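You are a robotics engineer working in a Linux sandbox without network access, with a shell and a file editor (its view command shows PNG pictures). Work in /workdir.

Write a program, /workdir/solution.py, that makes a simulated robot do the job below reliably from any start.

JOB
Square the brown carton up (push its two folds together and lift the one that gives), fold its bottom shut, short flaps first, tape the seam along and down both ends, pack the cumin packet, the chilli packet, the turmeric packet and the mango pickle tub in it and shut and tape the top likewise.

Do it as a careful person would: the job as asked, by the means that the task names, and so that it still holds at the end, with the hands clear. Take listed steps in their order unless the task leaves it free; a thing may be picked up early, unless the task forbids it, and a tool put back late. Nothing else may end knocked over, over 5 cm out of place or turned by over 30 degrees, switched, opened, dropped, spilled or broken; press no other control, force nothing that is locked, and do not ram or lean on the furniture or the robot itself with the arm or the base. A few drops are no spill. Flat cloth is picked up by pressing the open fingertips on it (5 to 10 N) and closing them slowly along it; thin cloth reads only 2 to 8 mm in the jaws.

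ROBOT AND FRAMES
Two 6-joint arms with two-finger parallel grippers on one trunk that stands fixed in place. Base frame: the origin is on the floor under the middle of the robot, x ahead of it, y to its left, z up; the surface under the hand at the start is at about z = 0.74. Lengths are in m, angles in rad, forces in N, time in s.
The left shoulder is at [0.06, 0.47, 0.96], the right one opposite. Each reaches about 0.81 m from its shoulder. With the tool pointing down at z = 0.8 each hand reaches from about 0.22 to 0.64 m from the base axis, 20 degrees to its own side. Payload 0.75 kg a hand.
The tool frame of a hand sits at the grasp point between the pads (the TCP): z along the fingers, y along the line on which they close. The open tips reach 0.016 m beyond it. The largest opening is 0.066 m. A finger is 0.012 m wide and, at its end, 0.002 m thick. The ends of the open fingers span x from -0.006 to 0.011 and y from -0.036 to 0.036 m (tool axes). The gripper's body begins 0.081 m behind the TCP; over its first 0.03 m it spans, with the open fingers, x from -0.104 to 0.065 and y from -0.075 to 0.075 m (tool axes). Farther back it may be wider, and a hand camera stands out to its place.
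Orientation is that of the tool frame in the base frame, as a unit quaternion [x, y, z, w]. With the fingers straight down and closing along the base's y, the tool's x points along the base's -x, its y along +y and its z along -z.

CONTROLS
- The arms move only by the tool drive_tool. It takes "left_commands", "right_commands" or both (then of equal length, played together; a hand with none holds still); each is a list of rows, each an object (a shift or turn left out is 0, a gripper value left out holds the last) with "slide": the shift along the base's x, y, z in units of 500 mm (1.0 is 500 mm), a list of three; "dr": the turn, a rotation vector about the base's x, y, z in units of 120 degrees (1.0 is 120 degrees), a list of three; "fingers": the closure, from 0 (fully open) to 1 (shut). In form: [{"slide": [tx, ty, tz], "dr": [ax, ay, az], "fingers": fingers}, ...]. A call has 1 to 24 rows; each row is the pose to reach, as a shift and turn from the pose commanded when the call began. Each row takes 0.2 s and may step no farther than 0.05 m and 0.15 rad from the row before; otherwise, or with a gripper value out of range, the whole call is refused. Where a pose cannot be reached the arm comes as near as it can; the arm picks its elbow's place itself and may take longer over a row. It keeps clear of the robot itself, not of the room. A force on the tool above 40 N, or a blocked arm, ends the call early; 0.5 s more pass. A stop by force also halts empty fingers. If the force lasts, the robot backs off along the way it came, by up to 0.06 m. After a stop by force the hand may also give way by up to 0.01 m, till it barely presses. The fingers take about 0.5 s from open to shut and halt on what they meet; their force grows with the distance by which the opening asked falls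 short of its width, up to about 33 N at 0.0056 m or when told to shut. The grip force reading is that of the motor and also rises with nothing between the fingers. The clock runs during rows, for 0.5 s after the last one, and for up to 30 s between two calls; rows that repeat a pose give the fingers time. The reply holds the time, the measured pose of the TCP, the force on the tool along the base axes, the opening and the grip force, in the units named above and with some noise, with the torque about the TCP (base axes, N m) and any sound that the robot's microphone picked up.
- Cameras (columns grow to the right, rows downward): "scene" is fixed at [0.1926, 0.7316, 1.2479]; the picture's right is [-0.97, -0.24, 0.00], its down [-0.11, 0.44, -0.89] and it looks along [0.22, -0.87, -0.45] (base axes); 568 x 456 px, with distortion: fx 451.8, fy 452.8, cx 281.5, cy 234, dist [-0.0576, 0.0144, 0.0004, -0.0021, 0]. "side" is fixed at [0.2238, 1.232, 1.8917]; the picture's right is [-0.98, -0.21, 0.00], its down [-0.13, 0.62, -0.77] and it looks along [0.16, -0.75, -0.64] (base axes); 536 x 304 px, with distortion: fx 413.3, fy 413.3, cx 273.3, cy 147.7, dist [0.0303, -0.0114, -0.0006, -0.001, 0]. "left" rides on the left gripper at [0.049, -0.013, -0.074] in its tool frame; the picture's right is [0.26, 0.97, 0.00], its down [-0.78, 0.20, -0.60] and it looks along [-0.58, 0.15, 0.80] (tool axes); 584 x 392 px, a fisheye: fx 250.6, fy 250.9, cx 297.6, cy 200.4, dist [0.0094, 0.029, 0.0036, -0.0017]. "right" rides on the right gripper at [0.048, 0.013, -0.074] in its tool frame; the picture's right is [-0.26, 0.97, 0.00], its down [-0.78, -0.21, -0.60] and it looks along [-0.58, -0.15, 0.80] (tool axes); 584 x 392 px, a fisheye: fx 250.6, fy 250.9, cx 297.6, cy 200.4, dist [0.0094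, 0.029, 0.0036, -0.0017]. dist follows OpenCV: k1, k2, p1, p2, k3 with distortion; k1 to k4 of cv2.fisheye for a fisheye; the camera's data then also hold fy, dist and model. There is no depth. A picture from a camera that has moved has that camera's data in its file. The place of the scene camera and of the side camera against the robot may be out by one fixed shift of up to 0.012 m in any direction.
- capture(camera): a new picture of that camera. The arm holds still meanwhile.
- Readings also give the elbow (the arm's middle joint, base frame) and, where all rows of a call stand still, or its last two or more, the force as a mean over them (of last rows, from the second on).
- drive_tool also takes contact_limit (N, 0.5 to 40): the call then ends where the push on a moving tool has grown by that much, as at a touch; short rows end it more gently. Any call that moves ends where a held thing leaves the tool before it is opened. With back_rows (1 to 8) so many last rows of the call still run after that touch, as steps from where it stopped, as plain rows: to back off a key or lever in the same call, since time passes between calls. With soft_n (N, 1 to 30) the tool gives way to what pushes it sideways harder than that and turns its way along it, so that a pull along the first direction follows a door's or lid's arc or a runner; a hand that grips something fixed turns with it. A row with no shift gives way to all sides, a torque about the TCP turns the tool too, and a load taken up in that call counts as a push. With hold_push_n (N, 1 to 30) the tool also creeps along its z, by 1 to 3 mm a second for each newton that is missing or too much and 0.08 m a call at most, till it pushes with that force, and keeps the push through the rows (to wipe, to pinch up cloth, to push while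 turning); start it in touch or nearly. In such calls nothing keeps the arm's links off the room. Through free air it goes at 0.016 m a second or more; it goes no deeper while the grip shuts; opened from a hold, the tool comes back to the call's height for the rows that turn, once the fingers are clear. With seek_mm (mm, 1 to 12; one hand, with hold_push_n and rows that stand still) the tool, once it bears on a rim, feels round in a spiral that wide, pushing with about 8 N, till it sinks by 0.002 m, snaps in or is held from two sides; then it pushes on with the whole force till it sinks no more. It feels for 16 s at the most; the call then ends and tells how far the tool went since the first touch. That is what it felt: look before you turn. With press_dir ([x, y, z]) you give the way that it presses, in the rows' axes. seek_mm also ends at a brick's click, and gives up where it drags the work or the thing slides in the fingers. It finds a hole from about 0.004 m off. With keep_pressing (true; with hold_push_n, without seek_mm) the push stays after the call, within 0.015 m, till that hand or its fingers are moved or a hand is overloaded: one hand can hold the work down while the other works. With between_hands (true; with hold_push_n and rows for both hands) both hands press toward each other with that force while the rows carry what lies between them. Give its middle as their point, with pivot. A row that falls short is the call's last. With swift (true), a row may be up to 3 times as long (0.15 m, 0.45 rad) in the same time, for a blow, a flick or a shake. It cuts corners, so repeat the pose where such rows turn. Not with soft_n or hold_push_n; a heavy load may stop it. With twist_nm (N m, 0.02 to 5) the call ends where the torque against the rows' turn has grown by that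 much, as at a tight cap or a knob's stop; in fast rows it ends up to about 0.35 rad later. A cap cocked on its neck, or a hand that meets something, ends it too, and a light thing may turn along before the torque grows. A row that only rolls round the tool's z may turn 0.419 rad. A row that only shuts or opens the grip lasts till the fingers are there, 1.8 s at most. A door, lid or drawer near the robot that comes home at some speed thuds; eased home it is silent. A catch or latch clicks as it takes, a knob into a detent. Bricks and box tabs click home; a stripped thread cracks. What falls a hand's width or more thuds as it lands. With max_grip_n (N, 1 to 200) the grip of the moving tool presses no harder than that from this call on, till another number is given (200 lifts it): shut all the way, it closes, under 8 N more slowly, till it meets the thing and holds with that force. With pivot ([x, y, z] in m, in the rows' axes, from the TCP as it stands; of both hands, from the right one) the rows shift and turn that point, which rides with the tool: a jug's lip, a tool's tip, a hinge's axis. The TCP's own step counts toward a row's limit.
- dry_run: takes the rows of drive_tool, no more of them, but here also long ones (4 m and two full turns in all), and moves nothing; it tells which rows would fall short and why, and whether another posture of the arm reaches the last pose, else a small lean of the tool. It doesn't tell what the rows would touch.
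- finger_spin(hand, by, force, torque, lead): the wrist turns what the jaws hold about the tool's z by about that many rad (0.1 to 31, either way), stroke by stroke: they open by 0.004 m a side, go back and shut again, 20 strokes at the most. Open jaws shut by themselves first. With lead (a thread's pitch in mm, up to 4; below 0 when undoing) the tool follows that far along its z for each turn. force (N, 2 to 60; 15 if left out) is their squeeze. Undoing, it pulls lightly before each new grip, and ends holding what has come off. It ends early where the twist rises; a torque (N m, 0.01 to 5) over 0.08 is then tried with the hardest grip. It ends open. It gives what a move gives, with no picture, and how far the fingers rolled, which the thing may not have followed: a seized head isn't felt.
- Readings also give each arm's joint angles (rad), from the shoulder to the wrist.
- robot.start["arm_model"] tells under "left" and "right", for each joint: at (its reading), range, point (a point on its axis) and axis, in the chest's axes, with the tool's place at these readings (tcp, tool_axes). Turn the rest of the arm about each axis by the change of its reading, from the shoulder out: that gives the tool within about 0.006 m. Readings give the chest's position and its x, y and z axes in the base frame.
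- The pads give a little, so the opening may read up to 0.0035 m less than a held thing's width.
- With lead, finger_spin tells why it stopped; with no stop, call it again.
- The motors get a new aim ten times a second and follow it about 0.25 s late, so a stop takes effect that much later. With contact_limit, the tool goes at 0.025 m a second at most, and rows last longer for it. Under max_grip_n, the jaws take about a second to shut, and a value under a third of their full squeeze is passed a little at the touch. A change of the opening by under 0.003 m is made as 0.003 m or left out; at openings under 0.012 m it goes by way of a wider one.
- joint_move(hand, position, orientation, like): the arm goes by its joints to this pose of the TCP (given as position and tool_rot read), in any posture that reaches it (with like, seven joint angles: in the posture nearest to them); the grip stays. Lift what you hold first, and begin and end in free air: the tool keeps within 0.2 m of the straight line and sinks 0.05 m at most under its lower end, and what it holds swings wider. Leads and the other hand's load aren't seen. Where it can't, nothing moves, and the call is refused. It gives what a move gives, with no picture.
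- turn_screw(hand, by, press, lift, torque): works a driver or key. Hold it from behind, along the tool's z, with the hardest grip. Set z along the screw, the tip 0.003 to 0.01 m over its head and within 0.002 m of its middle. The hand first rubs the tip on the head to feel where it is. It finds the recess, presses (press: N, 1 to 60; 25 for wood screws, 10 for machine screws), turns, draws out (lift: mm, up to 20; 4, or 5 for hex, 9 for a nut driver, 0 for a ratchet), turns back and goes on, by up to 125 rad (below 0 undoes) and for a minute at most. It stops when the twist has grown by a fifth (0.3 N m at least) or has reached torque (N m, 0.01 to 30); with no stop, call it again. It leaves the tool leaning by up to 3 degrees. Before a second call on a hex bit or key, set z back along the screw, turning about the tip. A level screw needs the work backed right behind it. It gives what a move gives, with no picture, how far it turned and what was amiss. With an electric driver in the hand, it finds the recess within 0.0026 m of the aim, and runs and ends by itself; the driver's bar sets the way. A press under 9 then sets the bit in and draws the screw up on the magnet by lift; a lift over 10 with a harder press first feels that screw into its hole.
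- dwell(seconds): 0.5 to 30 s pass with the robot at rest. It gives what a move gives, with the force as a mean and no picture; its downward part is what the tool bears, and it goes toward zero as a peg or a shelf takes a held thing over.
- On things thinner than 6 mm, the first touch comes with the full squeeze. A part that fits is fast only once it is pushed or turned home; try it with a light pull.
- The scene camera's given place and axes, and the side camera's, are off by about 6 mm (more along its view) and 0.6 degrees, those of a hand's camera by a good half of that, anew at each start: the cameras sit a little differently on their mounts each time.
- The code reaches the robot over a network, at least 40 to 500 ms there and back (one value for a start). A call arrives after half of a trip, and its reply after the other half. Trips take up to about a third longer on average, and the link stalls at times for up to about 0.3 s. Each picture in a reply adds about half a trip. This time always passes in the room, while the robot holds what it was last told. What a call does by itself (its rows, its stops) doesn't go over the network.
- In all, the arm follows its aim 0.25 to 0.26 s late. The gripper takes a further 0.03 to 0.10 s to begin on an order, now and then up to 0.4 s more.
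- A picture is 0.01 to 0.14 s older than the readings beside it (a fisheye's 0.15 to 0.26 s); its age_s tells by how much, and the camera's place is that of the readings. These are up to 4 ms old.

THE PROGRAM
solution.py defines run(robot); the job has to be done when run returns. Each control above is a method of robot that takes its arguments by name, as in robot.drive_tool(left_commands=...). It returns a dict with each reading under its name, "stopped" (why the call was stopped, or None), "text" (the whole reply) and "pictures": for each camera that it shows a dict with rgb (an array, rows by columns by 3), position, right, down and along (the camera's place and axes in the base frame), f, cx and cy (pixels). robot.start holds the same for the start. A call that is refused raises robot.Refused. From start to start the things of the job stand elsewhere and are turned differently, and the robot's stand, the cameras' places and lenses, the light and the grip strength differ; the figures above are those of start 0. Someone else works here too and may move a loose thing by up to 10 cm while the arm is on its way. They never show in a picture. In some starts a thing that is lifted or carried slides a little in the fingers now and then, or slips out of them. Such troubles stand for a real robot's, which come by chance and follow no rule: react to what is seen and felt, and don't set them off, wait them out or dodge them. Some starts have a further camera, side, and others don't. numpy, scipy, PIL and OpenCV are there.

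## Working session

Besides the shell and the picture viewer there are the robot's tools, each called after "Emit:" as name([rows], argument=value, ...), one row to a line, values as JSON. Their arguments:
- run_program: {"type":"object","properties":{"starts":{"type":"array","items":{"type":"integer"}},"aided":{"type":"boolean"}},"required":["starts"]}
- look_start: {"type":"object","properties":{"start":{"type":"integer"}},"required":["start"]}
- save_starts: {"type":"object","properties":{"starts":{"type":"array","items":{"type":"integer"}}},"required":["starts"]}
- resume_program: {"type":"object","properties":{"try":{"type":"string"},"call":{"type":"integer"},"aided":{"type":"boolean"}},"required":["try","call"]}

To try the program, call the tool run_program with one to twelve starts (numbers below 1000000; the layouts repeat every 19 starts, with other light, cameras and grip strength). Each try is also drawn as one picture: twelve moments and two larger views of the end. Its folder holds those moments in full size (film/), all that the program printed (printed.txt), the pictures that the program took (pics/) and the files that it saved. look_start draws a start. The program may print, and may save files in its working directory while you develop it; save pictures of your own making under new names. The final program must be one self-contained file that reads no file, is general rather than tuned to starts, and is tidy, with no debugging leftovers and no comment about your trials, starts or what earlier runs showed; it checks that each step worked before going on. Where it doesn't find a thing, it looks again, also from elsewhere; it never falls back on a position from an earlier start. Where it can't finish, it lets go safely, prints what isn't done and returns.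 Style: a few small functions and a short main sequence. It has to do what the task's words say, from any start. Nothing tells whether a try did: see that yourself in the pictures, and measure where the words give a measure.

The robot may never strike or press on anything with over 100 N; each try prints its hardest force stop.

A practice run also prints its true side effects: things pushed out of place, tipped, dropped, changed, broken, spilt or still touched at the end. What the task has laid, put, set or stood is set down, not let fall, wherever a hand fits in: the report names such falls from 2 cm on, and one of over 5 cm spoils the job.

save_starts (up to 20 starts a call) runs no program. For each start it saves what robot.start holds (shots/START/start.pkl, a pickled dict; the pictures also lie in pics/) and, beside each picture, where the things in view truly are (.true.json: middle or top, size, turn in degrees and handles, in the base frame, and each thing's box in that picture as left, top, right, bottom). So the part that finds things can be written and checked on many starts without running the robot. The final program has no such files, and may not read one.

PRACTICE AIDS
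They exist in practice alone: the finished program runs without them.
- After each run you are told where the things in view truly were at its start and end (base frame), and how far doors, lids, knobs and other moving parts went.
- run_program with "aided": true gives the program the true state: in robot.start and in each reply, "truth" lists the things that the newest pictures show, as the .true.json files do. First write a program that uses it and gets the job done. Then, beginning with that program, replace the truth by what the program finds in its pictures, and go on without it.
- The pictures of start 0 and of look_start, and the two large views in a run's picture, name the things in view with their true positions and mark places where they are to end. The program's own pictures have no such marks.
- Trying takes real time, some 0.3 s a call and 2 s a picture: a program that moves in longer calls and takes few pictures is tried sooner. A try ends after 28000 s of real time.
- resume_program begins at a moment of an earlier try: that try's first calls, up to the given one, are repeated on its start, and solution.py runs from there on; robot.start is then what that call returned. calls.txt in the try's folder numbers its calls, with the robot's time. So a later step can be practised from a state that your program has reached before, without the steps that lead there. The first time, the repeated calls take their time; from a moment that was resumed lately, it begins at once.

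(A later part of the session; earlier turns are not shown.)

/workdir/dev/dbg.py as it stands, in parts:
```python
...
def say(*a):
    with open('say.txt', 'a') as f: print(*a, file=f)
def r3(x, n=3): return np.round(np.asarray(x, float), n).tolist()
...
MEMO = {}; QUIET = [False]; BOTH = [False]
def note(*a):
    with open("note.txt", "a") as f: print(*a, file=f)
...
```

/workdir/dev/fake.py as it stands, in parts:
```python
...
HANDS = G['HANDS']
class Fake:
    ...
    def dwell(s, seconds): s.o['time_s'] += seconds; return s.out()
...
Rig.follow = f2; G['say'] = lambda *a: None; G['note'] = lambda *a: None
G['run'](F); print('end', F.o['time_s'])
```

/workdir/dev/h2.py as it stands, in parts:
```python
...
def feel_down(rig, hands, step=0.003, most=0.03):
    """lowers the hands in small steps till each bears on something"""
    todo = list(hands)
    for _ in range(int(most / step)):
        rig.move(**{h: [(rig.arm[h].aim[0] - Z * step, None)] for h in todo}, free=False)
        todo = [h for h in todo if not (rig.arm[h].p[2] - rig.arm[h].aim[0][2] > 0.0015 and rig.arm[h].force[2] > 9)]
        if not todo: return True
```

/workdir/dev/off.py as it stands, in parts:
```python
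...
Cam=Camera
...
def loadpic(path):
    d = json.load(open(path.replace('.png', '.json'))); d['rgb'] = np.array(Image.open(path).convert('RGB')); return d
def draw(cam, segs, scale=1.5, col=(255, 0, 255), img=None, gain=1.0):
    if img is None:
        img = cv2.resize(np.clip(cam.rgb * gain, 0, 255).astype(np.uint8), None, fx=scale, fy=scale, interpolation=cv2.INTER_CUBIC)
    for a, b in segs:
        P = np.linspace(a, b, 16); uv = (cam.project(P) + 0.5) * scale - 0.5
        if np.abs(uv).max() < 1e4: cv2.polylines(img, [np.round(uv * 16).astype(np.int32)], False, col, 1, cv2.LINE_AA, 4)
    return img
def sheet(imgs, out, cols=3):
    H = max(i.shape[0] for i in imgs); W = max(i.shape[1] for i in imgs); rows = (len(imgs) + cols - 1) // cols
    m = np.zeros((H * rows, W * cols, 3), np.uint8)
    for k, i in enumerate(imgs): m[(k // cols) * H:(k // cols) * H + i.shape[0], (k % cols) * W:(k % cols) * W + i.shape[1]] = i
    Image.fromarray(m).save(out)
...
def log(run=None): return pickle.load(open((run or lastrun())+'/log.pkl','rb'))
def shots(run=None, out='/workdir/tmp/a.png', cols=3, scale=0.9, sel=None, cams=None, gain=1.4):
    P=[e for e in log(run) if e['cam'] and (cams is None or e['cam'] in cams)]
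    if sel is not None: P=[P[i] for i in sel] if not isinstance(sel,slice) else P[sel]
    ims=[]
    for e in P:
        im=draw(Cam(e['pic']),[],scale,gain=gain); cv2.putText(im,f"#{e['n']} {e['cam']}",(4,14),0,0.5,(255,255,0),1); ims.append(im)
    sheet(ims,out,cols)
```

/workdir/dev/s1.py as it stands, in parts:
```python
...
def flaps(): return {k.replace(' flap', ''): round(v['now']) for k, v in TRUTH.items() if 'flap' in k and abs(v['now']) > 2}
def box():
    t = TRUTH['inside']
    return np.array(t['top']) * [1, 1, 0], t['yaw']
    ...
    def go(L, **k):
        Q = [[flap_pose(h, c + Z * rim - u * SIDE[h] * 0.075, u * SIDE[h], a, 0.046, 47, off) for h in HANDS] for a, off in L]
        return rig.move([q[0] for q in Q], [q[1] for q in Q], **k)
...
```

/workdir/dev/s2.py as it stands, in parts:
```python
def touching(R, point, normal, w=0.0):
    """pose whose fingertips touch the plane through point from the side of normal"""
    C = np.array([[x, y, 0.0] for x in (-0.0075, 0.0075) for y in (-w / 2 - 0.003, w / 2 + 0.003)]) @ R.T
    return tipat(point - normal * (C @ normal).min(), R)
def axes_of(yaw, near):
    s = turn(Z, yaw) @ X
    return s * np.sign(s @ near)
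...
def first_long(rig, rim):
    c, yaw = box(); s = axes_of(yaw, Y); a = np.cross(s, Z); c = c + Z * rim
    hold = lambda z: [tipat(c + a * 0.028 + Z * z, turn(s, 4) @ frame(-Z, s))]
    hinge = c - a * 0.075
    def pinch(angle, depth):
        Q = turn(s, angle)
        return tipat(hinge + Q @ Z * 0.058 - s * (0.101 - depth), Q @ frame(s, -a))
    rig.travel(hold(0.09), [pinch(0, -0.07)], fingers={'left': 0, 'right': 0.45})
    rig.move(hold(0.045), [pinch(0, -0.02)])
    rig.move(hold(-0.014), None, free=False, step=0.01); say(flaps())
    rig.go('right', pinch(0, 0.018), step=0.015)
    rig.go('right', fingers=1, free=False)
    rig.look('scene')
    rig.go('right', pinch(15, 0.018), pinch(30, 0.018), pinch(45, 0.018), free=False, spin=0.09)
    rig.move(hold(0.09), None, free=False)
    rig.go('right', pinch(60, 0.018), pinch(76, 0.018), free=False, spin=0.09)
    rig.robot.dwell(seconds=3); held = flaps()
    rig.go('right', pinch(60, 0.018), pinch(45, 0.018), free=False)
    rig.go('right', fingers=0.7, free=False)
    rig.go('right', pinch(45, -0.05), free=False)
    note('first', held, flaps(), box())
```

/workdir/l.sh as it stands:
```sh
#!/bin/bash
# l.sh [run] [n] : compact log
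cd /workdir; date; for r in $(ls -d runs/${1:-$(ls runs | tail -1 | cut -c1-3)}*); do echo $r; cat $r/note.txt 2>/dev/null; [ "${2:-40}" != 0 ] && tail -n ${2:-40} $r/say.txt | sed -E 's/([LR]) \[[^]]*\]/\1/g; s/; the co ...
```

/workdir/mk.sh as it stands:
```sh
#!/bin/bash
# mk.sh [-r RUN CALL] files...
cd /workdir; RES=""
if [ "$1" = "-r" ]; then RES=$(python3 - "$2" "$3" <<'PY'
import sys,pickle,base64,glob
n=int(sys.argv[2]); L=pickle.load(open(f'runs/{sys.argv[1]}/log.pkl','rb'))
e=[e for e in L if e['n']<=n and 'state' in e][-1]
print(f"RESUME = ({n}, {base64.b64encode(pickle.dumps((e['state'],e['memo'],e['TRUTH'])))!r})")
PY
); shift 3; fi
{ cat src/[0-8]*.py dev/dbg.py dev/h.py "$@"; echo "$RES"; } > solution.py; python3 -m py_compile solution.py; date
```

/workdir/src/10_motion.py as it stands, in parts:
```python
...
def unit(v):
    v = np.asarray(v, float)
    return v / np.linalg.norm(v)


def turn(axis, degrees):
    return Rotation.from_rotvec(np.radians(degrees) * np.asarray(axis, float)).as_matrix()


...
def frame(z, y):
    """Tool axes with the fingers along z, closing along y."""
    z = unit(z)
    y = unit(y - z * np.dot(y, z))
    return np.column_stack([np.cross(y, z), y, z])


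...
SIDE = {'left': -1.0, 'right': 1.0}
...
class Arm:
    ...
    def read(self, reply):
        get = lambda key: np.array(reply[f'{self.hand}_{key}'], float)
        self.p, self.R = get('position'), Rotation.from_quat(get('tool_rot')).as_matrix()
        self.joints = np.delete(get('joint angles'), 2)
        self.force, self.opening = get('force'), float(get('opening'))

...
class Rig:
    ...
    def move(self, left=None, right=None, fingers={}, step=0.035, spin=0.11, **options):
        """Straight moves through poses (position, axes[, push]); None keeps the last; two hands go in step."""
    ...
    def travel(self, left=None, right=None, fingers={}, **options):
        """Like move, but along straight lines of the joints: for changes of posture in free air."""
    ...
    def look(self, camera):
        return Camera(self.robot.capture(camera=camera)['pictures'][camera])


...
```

View /workdir/tmp/a.png

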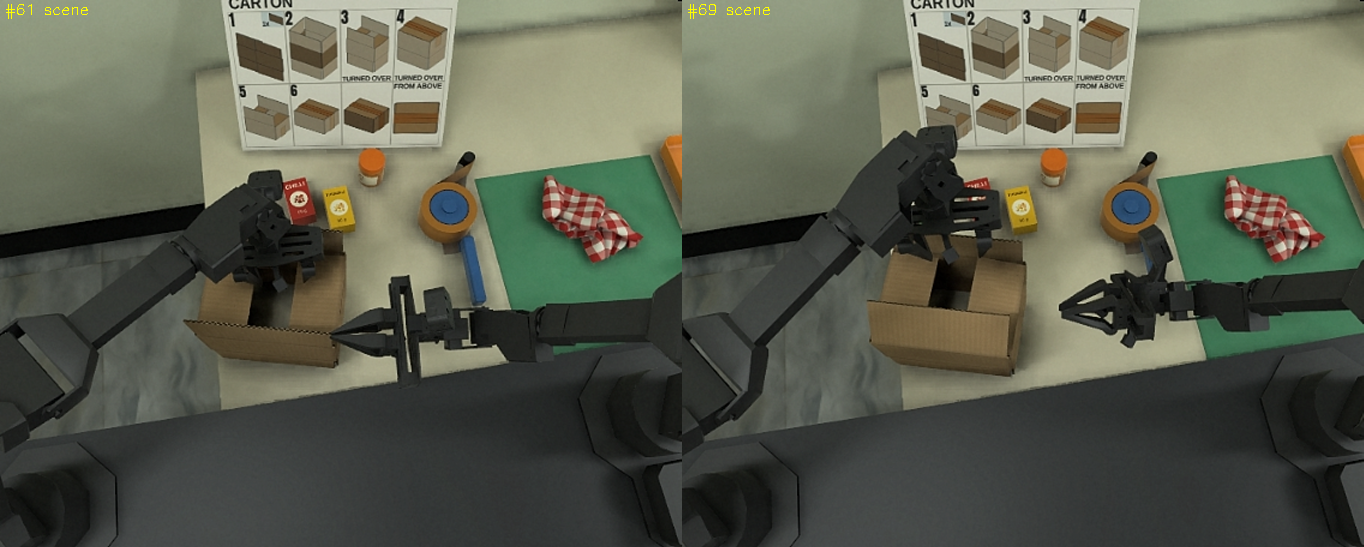

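```bash
cd /workdir; cat dev/e6.py; ls runs/008_start1/pics runs/00[7-9]*; 
```

```text
def gunframe(gx, gz):
    gx = unit(gx); gz = unit(gz); return np.column_stack([gx, np.cross(gz, gx), gz])
PHI = 25
IN_GUN = frame([np.sin(np.radians(PHI)), 0, -np.cos(np.radians(PHI))], Y)
GRIP = np.array([-0.055, -0.017, -0.004]); ROLLER = np.array([0.141, -0.051, 0.0])
def at_roller(p, G):
    return (np.asarray(p) + G @ (GRIP - ROLLER), G @ IN_GUN)
def gunline():
    t = TRUTH['blue tape gun']; say('   gun', t['centre'], t['yaw'], t['tilt'], t['size'], t['handles'], [k for k in TRUTH if 'tape' in k])
def trial(rig):
    t = TRUTH['blue tape gun']; G = turn(Z, t['yaw']); g = np.array(t['centre'])
    p, R = g + G @ GRIP, G @ IN_GUN
    rig.move([([0.33, 0.25, 1.0], lean('left', 60))], [(p + Z * 0.15, R), (p + Z * 0.05, R)], fingers={'right': 0.25})
    rig.go('right', (p, R), step=0.015); rig.look('right')
    rig.go('right', fingers=1, free=False); rig.look('right'); gunline()
    rig.go('right', (p + Z * 0.03, R), step=0.01); gunline()
    rig.go('right', (p + Z * 0.2, R)); rig.look('right'); gunline()
    V = gunframe(-Z, -Y)
    rig.go('right', at_roller([0.40, -0.05, 0.88], V)); rig.go('right'); gunline()
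    rig.look('right'); rig.look('scene')
    rig.go('left', ([0.40, 0.08, 0.93], frame([0, -1, -0.3], X))); rig.look('left')
    rig.go('left', ([0.40, 0.02, 0.87], frame([0, -1, -0.65], X))); rig.look('left')
    rig.go('left', ([0.45, 0.06, 0.87], frame([0, -1, -0.65], X))); rig.look('left')
runs/007_start1:
calls.txt
film
film.png
log.pkl
pics
printed.txt
say.txt
solution.py

runs/008_start1:
calls.txt
film
film.png
log.pkl
pics
printed.txt
say.txt
solution.py

runs/008_start1/pics:
000_left.json
000_left.png
000_right.json
000_right.png
000_scene.json
000_scene.png
000_side.json
000_side.png
004_right.json
004_right.png
006_right.json
006_right.png
010_right.json
010_right.png
014_right.json
014_right.png
015_scene.json
015_scene.png
017_left.json
017_left.png
019_left.json
019_left.png
022_left.json
022_left.png

runs/009_start1:
calls.txt
film
film.png
log.pkl
pics
printed.txt
say.txt
solution.py
```

```bash
cd /workdir; python3 -c "exec(open('dev/off.py').read()); shots('runs/008_start1',scale=1.1,cols=2,sel=[0,3,5,6],gain=1.8)"
```

```text
(no output)
```

View /workdir/tmp/a.png

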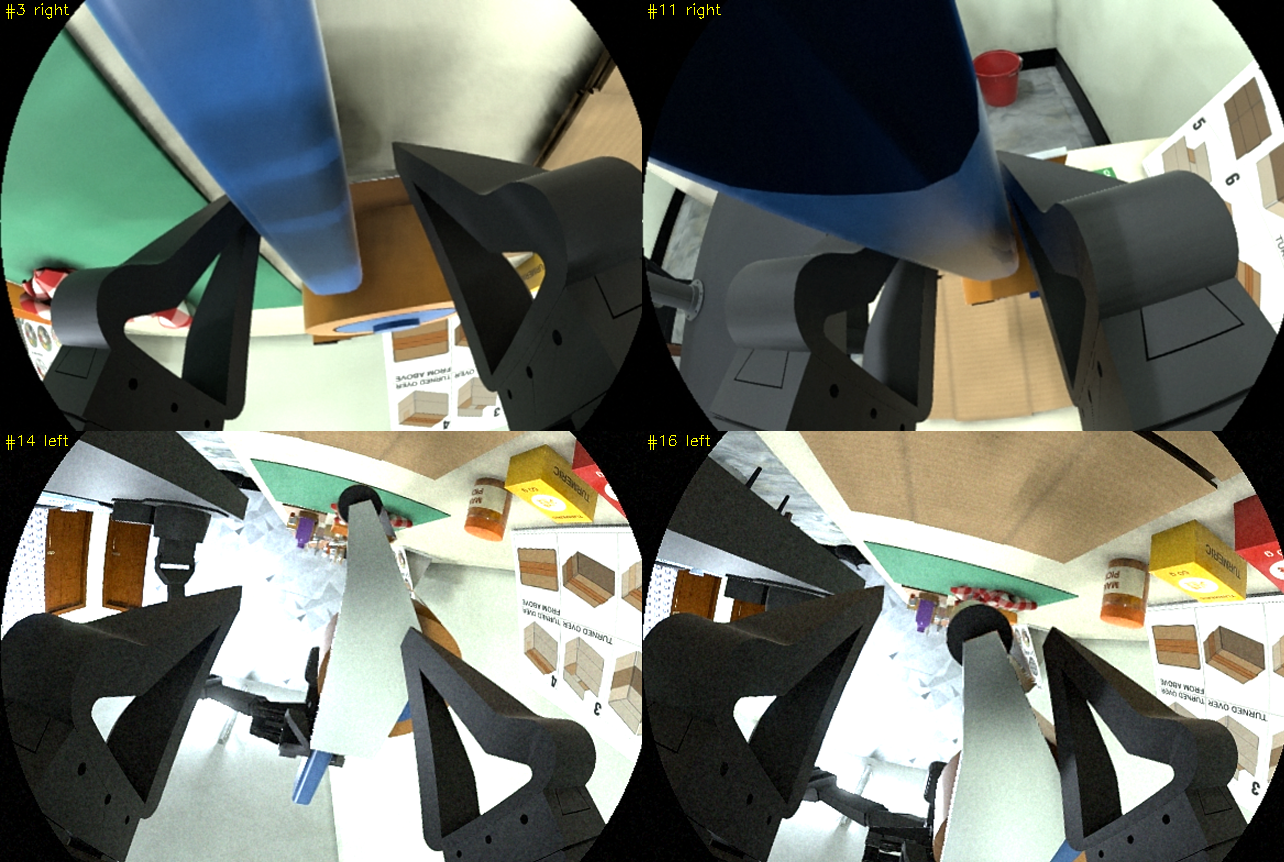

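```bash
cd /workdir; sed -i "s/'right': 0.45}/'right': 0}/" dev/s2.py; cat >> dev/s2.py <<'E'
def swing(rig, goal, rim):
    c, yaw = box(); s = axes_of(yaw, Y); by = np.degrees(np.arctan2(s[0], s[1])) + 90
    pose = lambda c, a, z: (c + turn(Z, a) @ Y * 0.0755 + Z * (rim + z), turn(Z, a) @ frame(-Z, Y))
    rig.travel([pose(c, -by, 0.105)], [([0.33, -0.25, 1.0], frame(-Z, Y))], fingers={'left': 0.2, 'right': 0})
    rig.go('left', pose(c, -by, 0.062), step=0.015)
    rig.go('left', fingers=1, free=False)
    rig.go('left', *[pose(c + (goal - c) * t, -by * (1 - t), 0.064) for t in np.linspace(0.1, 1, 10)], free=False, step=0.015, spin=0.08)
    rig.go('left', fingers=0.3, free=False)
    rig.go('left', pose(goal, 0, 0.11))
def long_pose(h, c, u, angle, off=0.0, radius=0.05):
    inward = u * SIDE[h]; f = np.radians(angle)
    along, normal = Z * np.cos(f) + inward * np.sin(f), Z * np.sin(f) - inward * np.cos(f)
    R = frame(inward * np.sin(0.8) - Z * np.cos(0.8), np.cross(Z, inward))
    return touching(R, c - inward * 0.075 + along * radius + normal * (0.002 + off), normal)
def long_flaps(rig, rim):
    c, yaw = box(); u = np.cross(Z, axes_of(yaw, X)); c = c + Z * rim
    P = lambda h, *L: [long_pose(h, c, u, *l) for l in L]
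    rig.move(P('left', (0, 0.04, 0.09), (0, 0.02)), P('right', (0, 0.04, 0.09), (0, 0.02, -0.015)), fingers={'left': 1, 'right': 1})
    rig.move(P('left', (0, 0.004), (15,), (30,), (45,), (60,), (75,), (90,)), P('right', (0, 0.002, -0.015)), free=False, step=0.012)
    rig.move(None, P('right', (0, 0.02, -0.015), (15, 0.02), (40, 0.003), (55,), (70,), (90,)), free=False, step=0.02)
    feel_down(rig, HANDS)
    rig.robot.dwell(seconds=2); held = flaps()
    rig.move(*[P(h, (70,), (50, 0.008), (40, 0.05)) for h in HANDS], free=False, step=0.02)
    note('long', held, flaps(), box())
def hold_seam(rig, rim, at=-0.08):
    c, yaw = box(); s = axes_of(yaw, X); u = np.cross(Z, s)
    R = turn(u, -25) @ frame(-Z, u)
    pose = lambda z: touching(R, c + s * at + Z * (rim + 0.002 + z), Z, 0.066)
    rig.go('left', pose(0.08), pose(0.055), fingers=0)
    rig.go('left', pose(0.008), free=False, step=0.012)
    feel_down(rig, ['left'])
    note('hold', flaps(), box(), r3(rig.arm['left'].p - pose(0)[0]))
def gunframe(gx, gz):
    gx = unit(gx); gz = unit(gz); return np.column_stack([gx, np.cross(gz, gx), gz])
PHI = 25
IN_GUN = frame([np.sin(np.radians(PHI)), 0, -np.cos(np.radians(PHI))], Y)
GRIP = np.array([-0.055, -0.017, -0.004]); ROLLER = np.array([0.141, -0.051, 0.0])
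def gun_truth():
    t = TRUTH['blue tape gun']; c, h = np.array(t['centre']), np.array(t['handles'][0]); return c, h, t
def gunline():
    t = TRUTH['blue tape gun']; say('   gun', t['centre'], t['yaw'], t['tilt'], t['handles'], {k: v for k, v in TRUTH.items() if 'tape' in k and k != 'blue tape gun'})
def take_gun(rig):
    t = TRUTH['blue tape gun']; G = turn(Z, t['yaw']); g = np.array(t['centre'])
    p, R = g + G @ GRIP, G @ IN_GUN; MEMO['gun'] = (p, R)
    rig.go('right', (p + Z * 0.2, R), (p + Z * 0.05, R), fingers=0.25)
    rig.go('right', (p, R), step=0.015)
    rig.go('right', fingers=1, free=False)
    rig.go('right', (p + Z * 0.03, R), step=0.01)
    rig.go('right', (p + Z * 0.25, R))
E
cat > dev/e14.py <<'E'
def trial(rig):
    BOTH[0] = True
    swing(rig, np.array([0.335, -0.02, 0]), 0.916)
    long_flaps(rig, 0.916)
    hold_seam(rig, 0.916); BOTH[0] = False
    take_gun(rig); gunline()
    c, yaw = box()
    IN = frame([np.sin(np.radians(35)), 0, -np.cos(np.radians(35))], Y); V = gunframe(-Z, -Y)
    rig.travel(None, [(c + [0.16, 0, 0.90] + V @ (GRIP - ROLLER), V @ IN)]); gunline()
    rig.look('scene'); rig.look('left')
E
./mk.sh -r 027_start4 69 dev/h2.py dev/s1.py dev/s2.py dev/e14.py; python3 dev/fake.py 027_start4 69 v | tail -12
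```

```text
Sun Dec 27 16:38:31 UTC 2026
#72 121s l m0.63 d0.00 [0.9, 0.6, 1.0, 0.0, 1.6, -1.0] 
#74 128s l m0.62 d0.07 [1.0, 0.5, 1.1, 0.0, 1.5, 1.0] 
#75 129s l m0.67 d0.00 [1.0, 0.5, 1.1, 0.0, 1.5, 1.0] 
#76 130s l m0.51 d0.09 [1.0, 0.5, 0.9, 0.0, 1.7, 1.0] 
6, in c2
    q0 = s.q; o = cmd(s, *a); Q[s.hand].append((s.q, np.abs(s.q - q0).max())); return o
                  ~~~^^^^^^^
  File "solution.py", line 149, in command
    raise Failed(f'the {self.hand} hand cannot reach {np.round(p, 3)}')
Failed: the right hand cannot reach [ 0.412 -0.029  1.015]

end 130.1
```

```bash
cd /workdir; echo "def expect(c, yaw): pass" >> dev/dbg.py; sed -i "s/^G\['run'\](F)/G['expect'] = lambda c, yaw: G['TRUTH'].update(inside=dict(top=list(c), yaw=yaw))\nG['run'](F)/" dev/fake.py; sed -i "s/^    rig.go('left', pose(goal, 0, 0.11))/&; expect(goal, 0)/" dev/s2.py; ./mk.sh -r 027_start4 69 dev/h2.py dev/s1.py dev/s2.py dev/e14.py; python3 dev/fake.py 027_start4 69 | tail -12
```

```text
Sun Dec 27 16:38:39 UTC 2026
#109 183s r m0.03 d0.10 [0.6, 0.9, 0.2, 0.8, 1.4, 2.2] <<<
end 183.10000000000014
```

```bash
cd /workdir; sed -i 's/\[0.16, 0, 0.90\]/[0.145, 0, 0.87]/; s/0.335, -0.02, 0/0.335, -0.035, 0/' dev/e14.py; ./mk.sh -r 027_start4 69 dev/h2.py dev/s1.py dev/s2.py dev/e14.py; python3 dev/fake.py 027_start4 69 v | tail -3
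```

```text
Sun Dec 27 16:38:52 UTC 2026
#108 179s r m0.89 d0.18 [0.7, -0.1, 1.9, -0.3, 1.0, 0.8] 
#109 184s r m0.56 d0.11 [0.5, 0.7, 0.8, 0.9, 1.2, 2.0] 
end 184.10000000000014
```

Emit:
resume_program(try="027_start4", call=69, aided=true)

```text
start 4: the program ran to its end; ended at 156 s after 22 calls; force stops 0; side effects: none; picture: runs/028_start4/film.png
truly, at the start (base frame, m): brown carton middle [0.324, 0.039, 0.742], turned -80.0 degrees; cumin packet middle [0.566, 0.149, 0.758], turned -139.0 degrees; brown carton inside top [0.28, 0.032, 0.818], turned -80.0 degrees; chilli packet middle [0.566, 0.027, 0.758], turned -84.0 degrees; turmeric packet middle [0.535, -0.048, 0.758], turned -87.0 degrees; mango pickle tub middle [0.61, -0.126, 0.774], turned 177.0 degrees; brown carton back wall middle [0.349, -0.108, 0.751], turned to 178.0 degrees (shut 90.0, open 0.0); brown carton back bottom flap middle [0.261, -0.123, 0.751], turned to 0.0 degrees (shut 90.0, open 0.0); brown carton back top flap middle [0.437, -0.093, 0.751], turned to 0.0 degrees (shut 90.0, open 0.0); brown carton front bottom flap middle [0.236, 0.024, 0.742], turned to 0.0 degrees (shut 90.0, open 0.0); brown carton left wall middle [0.319, 0.069, 0.748], turned to 2.0 degrees (shut 90.0, open 0.0); brown carton left bottom flap middle [0.235, 0.055, 0.748], turned to 0.0 degrees (shut 90.0, open 0.0); brown carton front top flap middle [0.411, 0.054, 0.742], turned to 0.0 degrees (shut 90.0, open 0.0); blue tape gun middle [0.453, -0.262, 0.769], turned -3.0 degrees; brown carton left top flap middle [0.402, 0.083, 0.748], turned to 0.0 degrees (shut 90.0, open 0.0)
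truly, at the end (base frame, m): brown carton middle [0.333, -0.184, 0.866], turned -1.0 degrees; cumin packet middle [0.566, 0.149, 0.758], turned -139.0 degrees; brown carton inside top [0.335, -0.107, 0.911], turned -1.0 degrees; chilli packet middle [0.566, 0.027, 0.758], turned -84.0 degrees; turmeric packet middle [0.535, -0.048, 0.758], turned -87.0 degrees; mango pickle tub middle [0.61, -0.126, 0.774], turned 177.0 degrees; brown carton front bottom flap middle [0.333, -0.154, 0.941], turned to 51.1 degrees (shut 90.0, open 0.0); brown carton back bottom flap middle [0.343, -0.031, 0.955], turned to 1.5 degrees (shut 90.0, open 0.0); brown carton left bottom flap middle [0.269, -0.107, 0.914], turned to 88.7 degrees (shut 90.0, open 0.0); brown carton right bottom flap middle [0.407, -0.107, 0.916], turned to 85.1 degrees (shut 90.0, open 0.0); brown carton left wall middle [0.231, -0.104, 0.866], turned to 87.5 degrees (shut 90.0, open 0.0); brown carton back wall middle [0.343, -0.03, 0.866], turned to 92.5 degrees (shut 90.0, open 0.0); brown carton right wall middle [0.444, -0.11, 0.866], turned to 87.5 degrees (shut 90.0, open 0.0); brown carton front top flap middle [0.333, -0.182, 0.778], turned to 2.0 degrees (shut 90.0, open 0.0); brown carton left top flap middle [0.231, -0.104, 0.782], turned to -0.2 degrees (shut 90.0, open 0.0); brown carton back top flap middle [0.343, -0.031, 0.778], turned to 0.1 degrees (shut 90.0, open 0.0)
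truly, parts that move: brown carton back wall turns from 90 (shut) to 0 (open) degrees: 178 at the start, 83.3 to 178 on the way, 92.5 at the end; brown carton back bottom flap turns from 90 (shut) to 0 (open) degrees: 0 at the start, -2.3 to 10.5 on the way, 1.5 at the end; brown carton back top flap turns from 90 (shut) to 0 (open) degrees: 0 at the start, -1.7 to 0.6 on the way, 0.1 at the end; brown carton front bottom flap turns from 90 (shut) to 0 (open) degrees: 0 at the start, 0 to 90.3 on the way, 51.1 at the end; brown carton left wall turns from 90 (shut) to 0 (open) degrees: 2 at the start, 2 to 96.7 on the way, 87.5 at the end; brown carton left bottom flap turns from 90 (shut) to 0 (open) degrees: 0 at the start, 0 to 125.5 on the way, 88.7 at the end; brown carton front top flap turns from 90 (shut) to 0 (open) degrees: 0 at the start, 0 to 10.1 on the way, 2 at the end; brown carton left top flap turns from 90 (shut) to 0 (open) degrees: 0 at the start, -0.2 to 0 on the way, -0.2 at the end
command(*pose) for pose in path] for hand, path in paths.items()}
                    ~~~~~~~~~~~~~~~~~~~~~~^^^^^^^
  File "solution.py", line 149, in command
    raise Failed(f'the {self.hand} hand cannot reach {np.round(p, 3)}')
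<run_path>.Failed: the left hand cannot reach [ 0.255 -0.097  1.019]
```

```bash
cd /workdir; ./l.sh; python3 -c "exec(open('dev/off.py').read()); shots(scale=1.2,cols=2)"
```

```text
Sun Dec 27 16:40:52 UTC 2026
runs/028_start4
long {'front bottom': 90, 'right bottom': 90, 'left bottom': 95, 'front top': 3} {'front bottom': 51, 'right bottom': 85, 'left bottom': 89} (array([ 0.335, -0.107,  0.   ]), -1.0)
#76 132s L e[-1,-1,-1] 0d F[-8,14,-6] o46 R e[-1,-1,6] 1d F[0,1,-1] o66 C [0.32, -0.122, 0.866] 0 90 fbf=38.2 lbf=88.4 lw=87.4 rbf=82.6 
#77 136s L e[0,1,-2] 1d F[0,-0,4] o0 R e[2,0,-4] 0d F[2,-0,4] o0 C [0.32, -0.122, 0.866] 0 90 fbf=38.2 lbf=88.4 lw=87.4 rbf=82.6 
#78 139s L e[28,11,37] 5d F[-4,23,24] o0 R e[8,-12,-9] 2d F[-3,-14,-4] o0 C [0.336, -0.121, 0.849] -10 65 bbf=10.5 fbf=34.2 ftf=10.1 lbf=87.4 lw=88.4 rbf=83.0 
#79 142s L e[-4,2,-4] 1d F[-5,7,1] o0 R e[0,3,6] 0d F[1,2,7] o0 C [0.333, -0.177, 0.866] -2 90 fbf=71.2 lbf=89.2 lw=87.4 rbf=87.7 
#80 143s L e[-4,1,-1] 1d F[-2,5,3] o0 R e[0,3,5] 1d F[2,1,8] o0 C [0.333, -0.178, 0.866] -2 90 fbf=73.7 lbf=89.3 lw=87.4 rbf=87.9 
#81 144s L e[-3,-0,-1] 1d F[-2,3,4] o0 R e[1,3,6] 1d F[3,2,8] o0 C [0.333, -0.179, 0.866] -2 90 fbf=76.1 ftf=2.3 lbf=89.3 lw=87.4 rbf=88.2 
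#82 145s L e[-2,-1,-0] 0d F[-1,1,4] o0 R e[0,3,6] 1d F[2,3,8] o0 C [0.333, -0.18, 0.866] -2 90 fbf=78.1 ftf=2.9 lbf=89.4 lw=87.4 rbf=88.4 
#83 146s L e[-2,-2,1] 0d F[-1,-0,6] o0 R e[0,3,6] 1d F[3,2,7] o0 C [0.333, -0.181, 0.866] -2 90 fbf=80.5 ftf=3.3 lbf=89.5 lw=87.4 rbf=88.7 
#84 147s L e[-2,-2,1] 0d F[1,-2,5] o0 R e[0,3,6] 1d F[1,2,7] o0 C [0.333, -0.181, 0.866] -2 90 fbf=82.9 ftf=3.5 lbf=89.5 lw=87.4 rbf=88.9 
#85 148s L e[-2,-1,2] 0d F[1,-1,5] o0 R e[0,4,6] 1d F[1,2,8] o0 C [0.333, -0.181, 0.866] -2 90 fbf=85.4 ftf=3.5 lbf=90.8 lw=87.5 rbf=89.2 
#86 148s L e[-2,-2,2] 0d F[1,-1,4] o0 R e[0,4,6] 1d F[1,0,8] o0 C [0.333, -0.181, 0.866] -2 90 fbf=87.4 ftf=3.5 lbf=92.8 lw=87.5 rbf=89.4 
#87 149s L e[-2,-2,1] 0d F[1,-0,4] o0 R e[1,4,7] 1d F[2,2,7] o0 C [0.333, -0.182, 0.866] -2 90 fbf=89.5 ftf=3.6 lbf=94.7 lw=87.5 rbf=89.6 
#88 150s L e[-2,-2,2] 0d F[1,-1,5] o0 R e[0,5,9] 1d F[1,1,11] o0 C [0.333, -0.181, 0.866] -2 90 fbf=90.3 ftf=3.1 lbf=95.4 lw=87.5 rbf=90.0 
#89 151s L e[-2,-2,2] 0d F[0,-0,4] o0 R e[0,5,9] 1d F[1,2,10] o0 C [0.333, -0.181, 0.866] -2 90 fbf=90.3 ftf=3.1 lbf=95.4 lw=87.5 rbf=90.0 
#91 156s L e[-1,-1,2] 0d F[7,-8,-1] o0 R e[1,0,2] 0d F[8,5,-2] o0 C [0.333, -0.184, 0.866] -1 90 fbf=51.1 ftf=2.0 lbf=88.7 lw=87.5 rbf=85.1 
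Traceback (most recent call last):
  File "solution.py", line 356, in run
    try: trial(rig)
         ~~~~~^^^^^
  File "solution.py", line 591, in trial
    hold_seam(rig, 0.916); BOTH[0] = False
    ~~~~~~~~~^^^^^^^^^^^^
  File "solution.py", line 566, in hold_seam
    rig.go('left', pose(0.08), pose(0.055), fingers=0)
    ~~~~~~^^^^^^^^^^^^^^^^^^^^^^^^^^^^^^^^^^^^^^^^^^^^
  File "solution.py", line 243, in go
    return self.move(**{hand: way or [(None, None)]}, fingers={} if fingers is None else {hand: fingers}, **options)
           ~~~~~~~~~^^^^^^^^^^^^^^^^^^^^^^^^^^^^^^^^^^^^^^^^^^^^^^^^^^^^^^^^^^^^^^^^^^^^^^^^^^^^^^^^^^^^^^^^^^^^^^^^
  File "solution.py", line 227, in move
    return self.follow(paths, fingers, **options)
           ~~~~~~~~~~~^^^^^^^^^^^^^^^^^^^^^^^^^^^
  File "solution.py", line 330, in _logged
    out = _follow(s, paths, fingers, free, **options)
  File "solution.py", line 203, in follow
    poses = {hand: [self.arm[hand].command(*pose) for pose in path] for hand, path in paths.items()}
                    ~~~~~~~~~~~~~~~~~~~~~~^^^^^^^
  File "solution.py", line 149, in command
    raise Failed(f'the {self.hand} hand cannot reach {np.round(p, 3)}')
<run_path>.Failed: the left hand cannot reach [ 0.255 -0.097  1.019]
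Traceback (most recent call last):
  File "<string>", line 1, in <module>
    exec(open('dev/off.py').read()); shots(scale=1.2,cols=2)
                                     ~~~~~^^^^^^^^^^^^^^^^^^
  File "<string>", line 58, in shots
  File "<string>", line 17, in sheet
ValueError: max() iterable argument is empty
```

View /workdir/tmp/a.png

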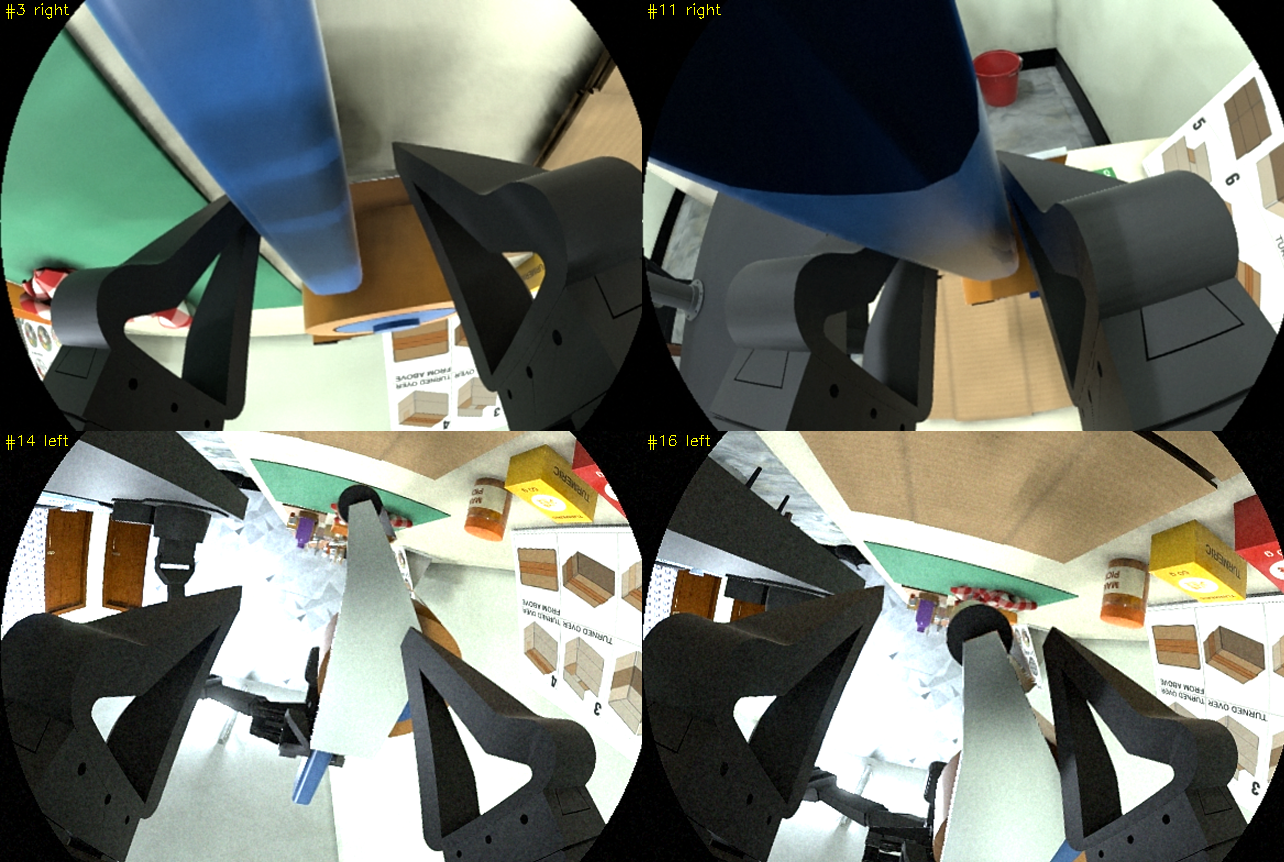

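```bash
cd /workdir; python3 - <<'E'
s=open('dev/s2.py').read()
a=s.index("    rig.move(P('left', (0, 0.04, 0.09)"); b=s.index("    rig.robot.dwell(seconds=2); held")
s=s[:a]+"""    rig.move(P('left', (0, 0.04, 0.09), (0, 0.02)), P('right', (20, 0.05, 0.07), (30, 0.015)), fingers={'left': 1, 'right': 1})
    rig.go('right', *P('right', (40,), (55,), (70,), (85,)), (*P('right', (90,))[0], -Z * 12), free=False, step=0.015)
    rig.go('left', *P('left', (0, 0.004), (15,), (30,), (45,), (60,), (75,), (85,)), (*P('left', (90,))[0], -Z * 10), free=False, step=0.012)
"""+s[b:]
s=s.replace("""    rig.go('left', pose(0.008), free=False, step=0.012)
    feel_down(rig, ['left'])
""","""    rig.go('left', pose(0.008), (*pose(0), -Z * 18), free=False, step=0.012)
""")
open('dev/s2.py','w').write(s)
E
sed -i '/^    swing/d' dev/e14.py; ./mk.sh -r 028_start4 76 dev/h2.py dev/s1.py dev/s2.py dev/e14.py; python3 dev/fake.py 028_start4 76; rm tmp/a.png
```

```text
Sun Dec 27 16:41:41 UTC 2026
end 167.40000000000006
```

Emit:
resume_program(try="028_start4", call=76, aided=true)

```text
start 4: the program ran to its end; ended at 169 s after 15 calls; force stops 1, the hardest at 48 N; side effects: parcel back bottom is still touched; parcel front bottom is still touched; picture: runs/029_start4/film.png
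truly, at the start (base frame, m): brown carton middle [0.324, 0.039, 0.742], turned -80.0 degrees; cumin packet middle [0.566, 0.149, 0.758], turned -139.0 degrees; brown carton inside top [0.28, 0.032, 0.818], turned -80.0 degrees; chilli packet middle [0.566, 0.027, 0.758], turned -84.0 degrees; turmeric packet middle [0.535, -0.048, 0.758], turned -87.0 degrees; mango pickle tub middle [0.61, -0.126, 0.774], turned 177.0 degrees; brown carton back wall middle [0.349, -0.108, 0.751], turned to 178.0 degrees (shut 90.0, open 0.0); brown carton back bottom flap middle [0.261, -0.123, 0.751], turned to 0.0 degrees (shut 90.0, open 0.0); brown carton back top flap middle [0.437, -0.093, 0.751], turned to 0.0 degrees (shut 90.0, open 0.0); brown carton front bottom flap middle [0.236, 0.024, 0.742], turned to 0.0 degrees (shut 90.0, open 0.0); brown carton left wall middle [0.319, 0.069, 0.748], turned to 2.0 degrees (shut 90.0, open 0.0); brown carton left bottom flap middle [0.235, 0.055, 0.748], turned to 0.0 degrees (shut 90.0, open 0.0); brown carton front top flap middle [0.411, 0.054, 0.742], turned to 0.0 degrees (shut 90.0, open 0.0); blue tape gun middle [0.453, -0.262, 0.769], turned -3.0 degrees; brown carton left top flap middle [0.402, 0.083, 0.748], turned to 0.0 degrees (shut 90.0, open 0.0)
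truly, at the end (base frame, m): brown carton middle [0.323, -0.118, 0.866], turned -1.0 degrees; cumin packet middle [0.566, 0.149, 0.758], turned -139.0 degrees; brown carton inside top [0.324, -0.041, 0.911], turned -1.0 degrees; chilli packet middle [0.566, 0.027, 0.758], turned -84.0 degrees; turmeric packet middle [0.535, -0.048, 0.758], turned -87.0 degrees; mango pickle tub middle [0.61, -0.126, 0.774], turned 177.0 degrees; brown carton left bottom flap middle [0.258, -0.042, 0.913], turned to 89.8 degrees (shut 90.0, open 0.0); brown carton left wall middle [0.22, -0.04, 0.866], turned to 87.4 degrees (shut 90.0, open 0.0); brown carton front bottom flap middle [0.323, -0.081, 0.926], turned to 76.8 degrees (shut 90.0, open 0.0); brown carton back bottom flap middle [0.331, -0.003, 0.92], turned to 86.1 degrees (shut 90.0, open 0.0); brown carton back wall middle [0.331, 0.035, 0.866], turned to 92.6 degrees (shut 90.0, open 0.0); brown carton left top flap middle [0.22, -0.04, 0.782], turned to 0.0 degrees (shut 90.0, open 0.0); brown carton right bottom flap middle [0.396, -0.041, 0.913], turned to 89.6 degrees (shut 90.0, open 0.0); brown carton front top flap middle [0.323, -0.117, 0.778], turned to 1.7 degrees (shut 90.0, open 0.0); brown carton right wall middle [0.434, -0.043, 0.866], turned to 87.4 degrees (shut 90.0, open 0.0); brown carton back top flap middle [0.331, 0.034, 0.778], turned to 1.4 degrees (shut 90.0, open 0.0)
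truly, parts that move: brown carton back wall turns from 90 (shut) to 0 (open) degrees: 178 at the start, 92.5 to 178 on the way, 92.6 at the end; brown carton back bottom flap turns from 90 (shut) to 0 (open) degrees: 0 at the start, -2.3 to 90.3 on the way, 86.1 at the end; brown carton back top flap turns from 90 (shut) to 0 (open) degrees: 0 at the start, 0 to 3.8 on the way, 1.4 at the end; brown carton front bottom flap turns from 90 (shut) to 0 (open) degrees: 0 at the start, 0 to 90.3 on the way, 76.8 at the end; brown carton left wall turns from 90 (shut) to 0 (open) degrees: 2 at the start, 2 to 87.5 on the way, 87.4 at the end; brown carton left bottom flap turns from 90 (shut) to 0 (open) degrees: 0 at the start, 0 to 90 on the way, 89.8 at the end; brown carton front top flap turns from 90 (shut) to 0 (open) degrees: 0 at the start, 0 to 4.2 on the way, 1.7 at the end; brown carton left top flap turns from 90 (shut) to 0 (open) degrees: 0 at the start, 0 to 0 on the way, 0 at the end
```

```bash
cd /workdir; ./l.sh; python3 -c "exec(open('dev/off.py').read()); shots(scale=1.2,cols=2)"
```

```text
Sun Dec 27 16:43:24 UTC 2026
runs/029_start4
long {'back bottom': 90, 'right bottom': 90, 'front bottom': 90, 'left bottom': 90, 'back top': 4, 'front top': 4} {'back bottom': 50, 'right bottom': 89, 'front bottom': 52, 'left bottom': 89} (array([ 0.323, -0.043,  0.   ]), 0.0)
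hold {'back bottom': 90, 'right bottom': 90, 'front bottom': 86, 'left bottom': 90} (array([ 0.323, -0.041,  0.   ]), -1.0) [-0.001, -0.005, 0.003]
#77 136s L e[-1,2,-3] 1d F[-1,1,3] o0 R e[3,-0,-4] 0d F[-7,-6,-0] o0 C [0.32, -0.122, 0.866] 0 90 fbf=38.2 lbf=88.4 lw=87.4 rbf=82.6 
#78 138s L e[-1,2,-4] 1d F[-2,3,3] o0 R e[0,3,3] 1d F[-0,0,17] o0 C [0.322, -0.114, 0.866] 0 90 fbf=90.3 lbf=90.0 lw=87.4 rbf=90.0 
#79 142s L e[4,1,-7] 1d F[0,1,9] o0 R e[0,3,3] 1d F[1,0,16] o0 C [0.322, -0.119, 0.866] 0 90 bbf=90.3 btf=3.8 fbf=90.3 ftf=4.2 lbf=90.0 lw=87.4 rbf=90.0 
#81 147s L e[-0,-4,3] 0d F[7,-7,-2] o0 R e[-2,1,1] 0d F[7,6,-2] o0 C [0.322, -0.119, 0.866] 0 90 bbf=49.6 fbf=52.1 ftf=1.9 lbf=88.7 lw=87.5 rbf=88.7 
#82 151s L e[-0,-2,13] 1d F[0,-4,4] o66 R e[-4,1,1] 0d F[6,6,-0] o0 C [0.322, -0.119, 0.866] 0 90 bbf=49.6 fbf=52.1 ftf=1.9 lbf=88.7 lw=87.5 rbf=88.7 
#83 153s L e[-1,-5,3] 1d F[-0,-9,34] o66 R e[-4,0,1] 0d F[6,5,-1] o0 C [0.323, -0.118, 0.866] -1 90 bbf=90.3 btf=1.7 fbf=85.7 ftf=1.6 lbf=90.0 lw=87.4 rbf=90.0 
#84 158s R e[-2,1,1] 0d F[2,1,4] o50 C [0.323, -0.118, 0.866] -1 90 bbf=90.3 btf=1.6 fbf=85.6 ftf=1.6 lbf=90.0 lw=87.4 rbf=90.0 
#85 159s R e[12,6,39] 3d F[3,1,1] o50 C [0.323, -0.118, 0.866] -1 90 bbf=88.1 btf=1.6 fbf=80.9 ftf=1.7 lbf=90.0 lw=87.4 rbf=90.0 stopped in row 4 (right hand): the force on the tool passed its limit at 48 N (the readings
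#86 161s R e[-1,-0,2] 1d F[7,6,-5] o0 C [0.323, -0.118, 0.866] -1 90 bbf=87.7 fbf=80.1 ftf=1.7 lbf=90.0 lw=87.4 rbf=90.0 
#87 162s R e[1,0,5] 1d F[2,4,5] o0 C [0.323, -0.118, 0.866] -1 90 bbf=87.5 fbf=79.6 ftf=1.7 lbf=89.9 lw=87.4 rbf=89.9 
#88 164s R e[-3,-5,-4] 1d F[-0,0,-5] o0 C [0.323, -0.118, 0.866] -1 90 bbf=87.0 fbf=78.8 ftf=1.7 lbf=89.9 lw=87.4 rbf=89.6 
   gun [0.464, -0.246, 0.773] -4.0 6 [[0.37, -0.257, 0.763]] {}
#89 169s R e[-2,1,-1] 1d F[-14,-8,-5] o0 C [0.323, -0.118, 0.866] -1 90 bbf=86.2 fbf=77.0 ftf=1.7 lbf=89.8 lw=87.4 rbf=89.6 
   gun [0.464, -0.246, 0.773] -4.0 6 [[0.37, -0.257, 0.763]] {}
```

```bash
cd /workdir; python3 - <<'E'
exec(open('/workdir/dev/off.py').read())
L=log('runs/029_start4')
for e in L:
    t=e.get('TRUTH',{}).get('blue tape gun')
    if t and e['n'] in (83,84,85,86,87): print(e['n'],t['n'],t['centre'],t['yaw'],t['tilt'],e['o']['right_position'],e['o']['left_position'])
print([e for e in L if e['n']==85][0]['o']['text'].split('stopped')[1][:500])
E
```

```text
83 49 [0.453, -0.262, 0.769] -3.0 0 [0.3163, -0.1374, 1.0021] [0.2373, -0.0483, 0.9395]
84 84 [0.453, -0.262, 0.769] -3.0 0 [0.3951, -0.2754, 0.816] [0.2372, -0.0484, 0.9395]
85 85 [0.468, -0.253, 0.772] -1.0 4 [0.4095, -0.2696, 0.8036] [0.2371, -0.0489, 0.9416]
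86 86 [0.471, -0.249, 0.769] -9.0 0 [0.409, -0.2698, 0.8059] [0.237, -0.049, 0.942]
87 87 [0.464, -0.246, 0.773] -4.0 6 [0.3977, -0.2758, 0.7998] [0.237, -0.049, 0.9425]
 in row 4 (right hand): the force on the tool passed its limit at 48 N (the readings are from after the stop); the commanded pose is now the measured one
```

View /workdir/tmp/a.png

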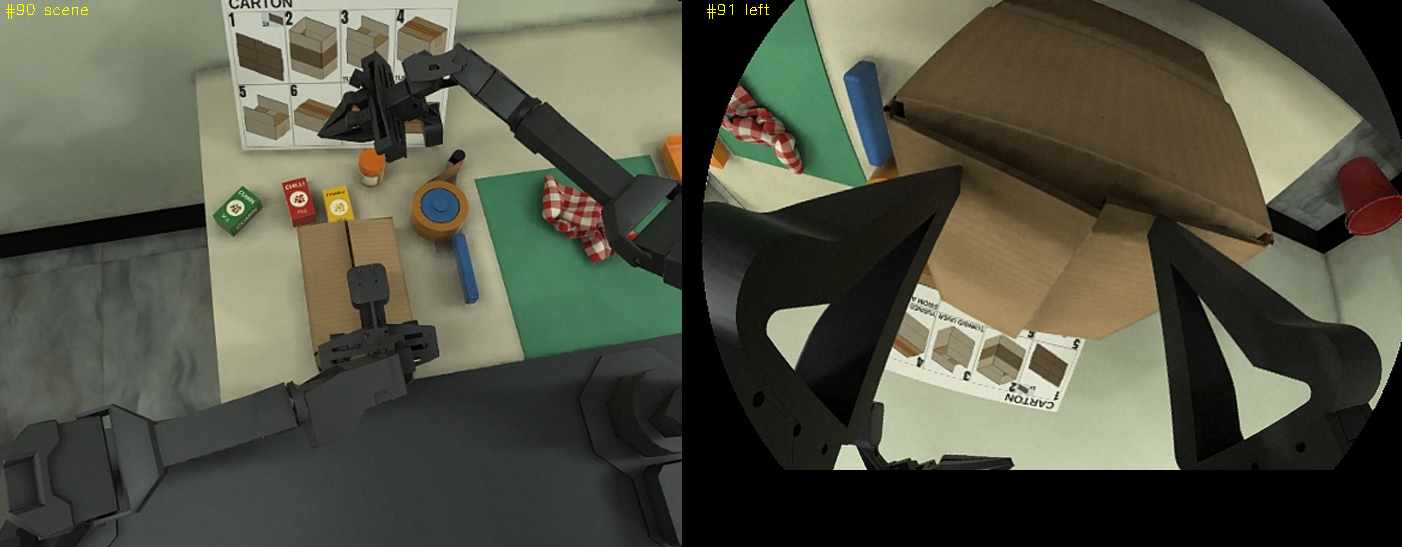

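```bash
cd /workdir; python3 - <<'E'
exec(open('/workdir/dev/off.py').read())
ims=[]
for s,c in [(1,'left'),(4,'left'),(7,'left'),(10,'left'),(13,'right'),(4,'right'),(16,'left'),(17,'right'),(18,'left')]:
    cam=Cam(loadpic(f'shots/{s}/pics/000_{c}.png')); ims.append(draw(cam,[],0.85))
sheet(ims,'tmp/a.png',3)
E
```

```text
(no output)
```

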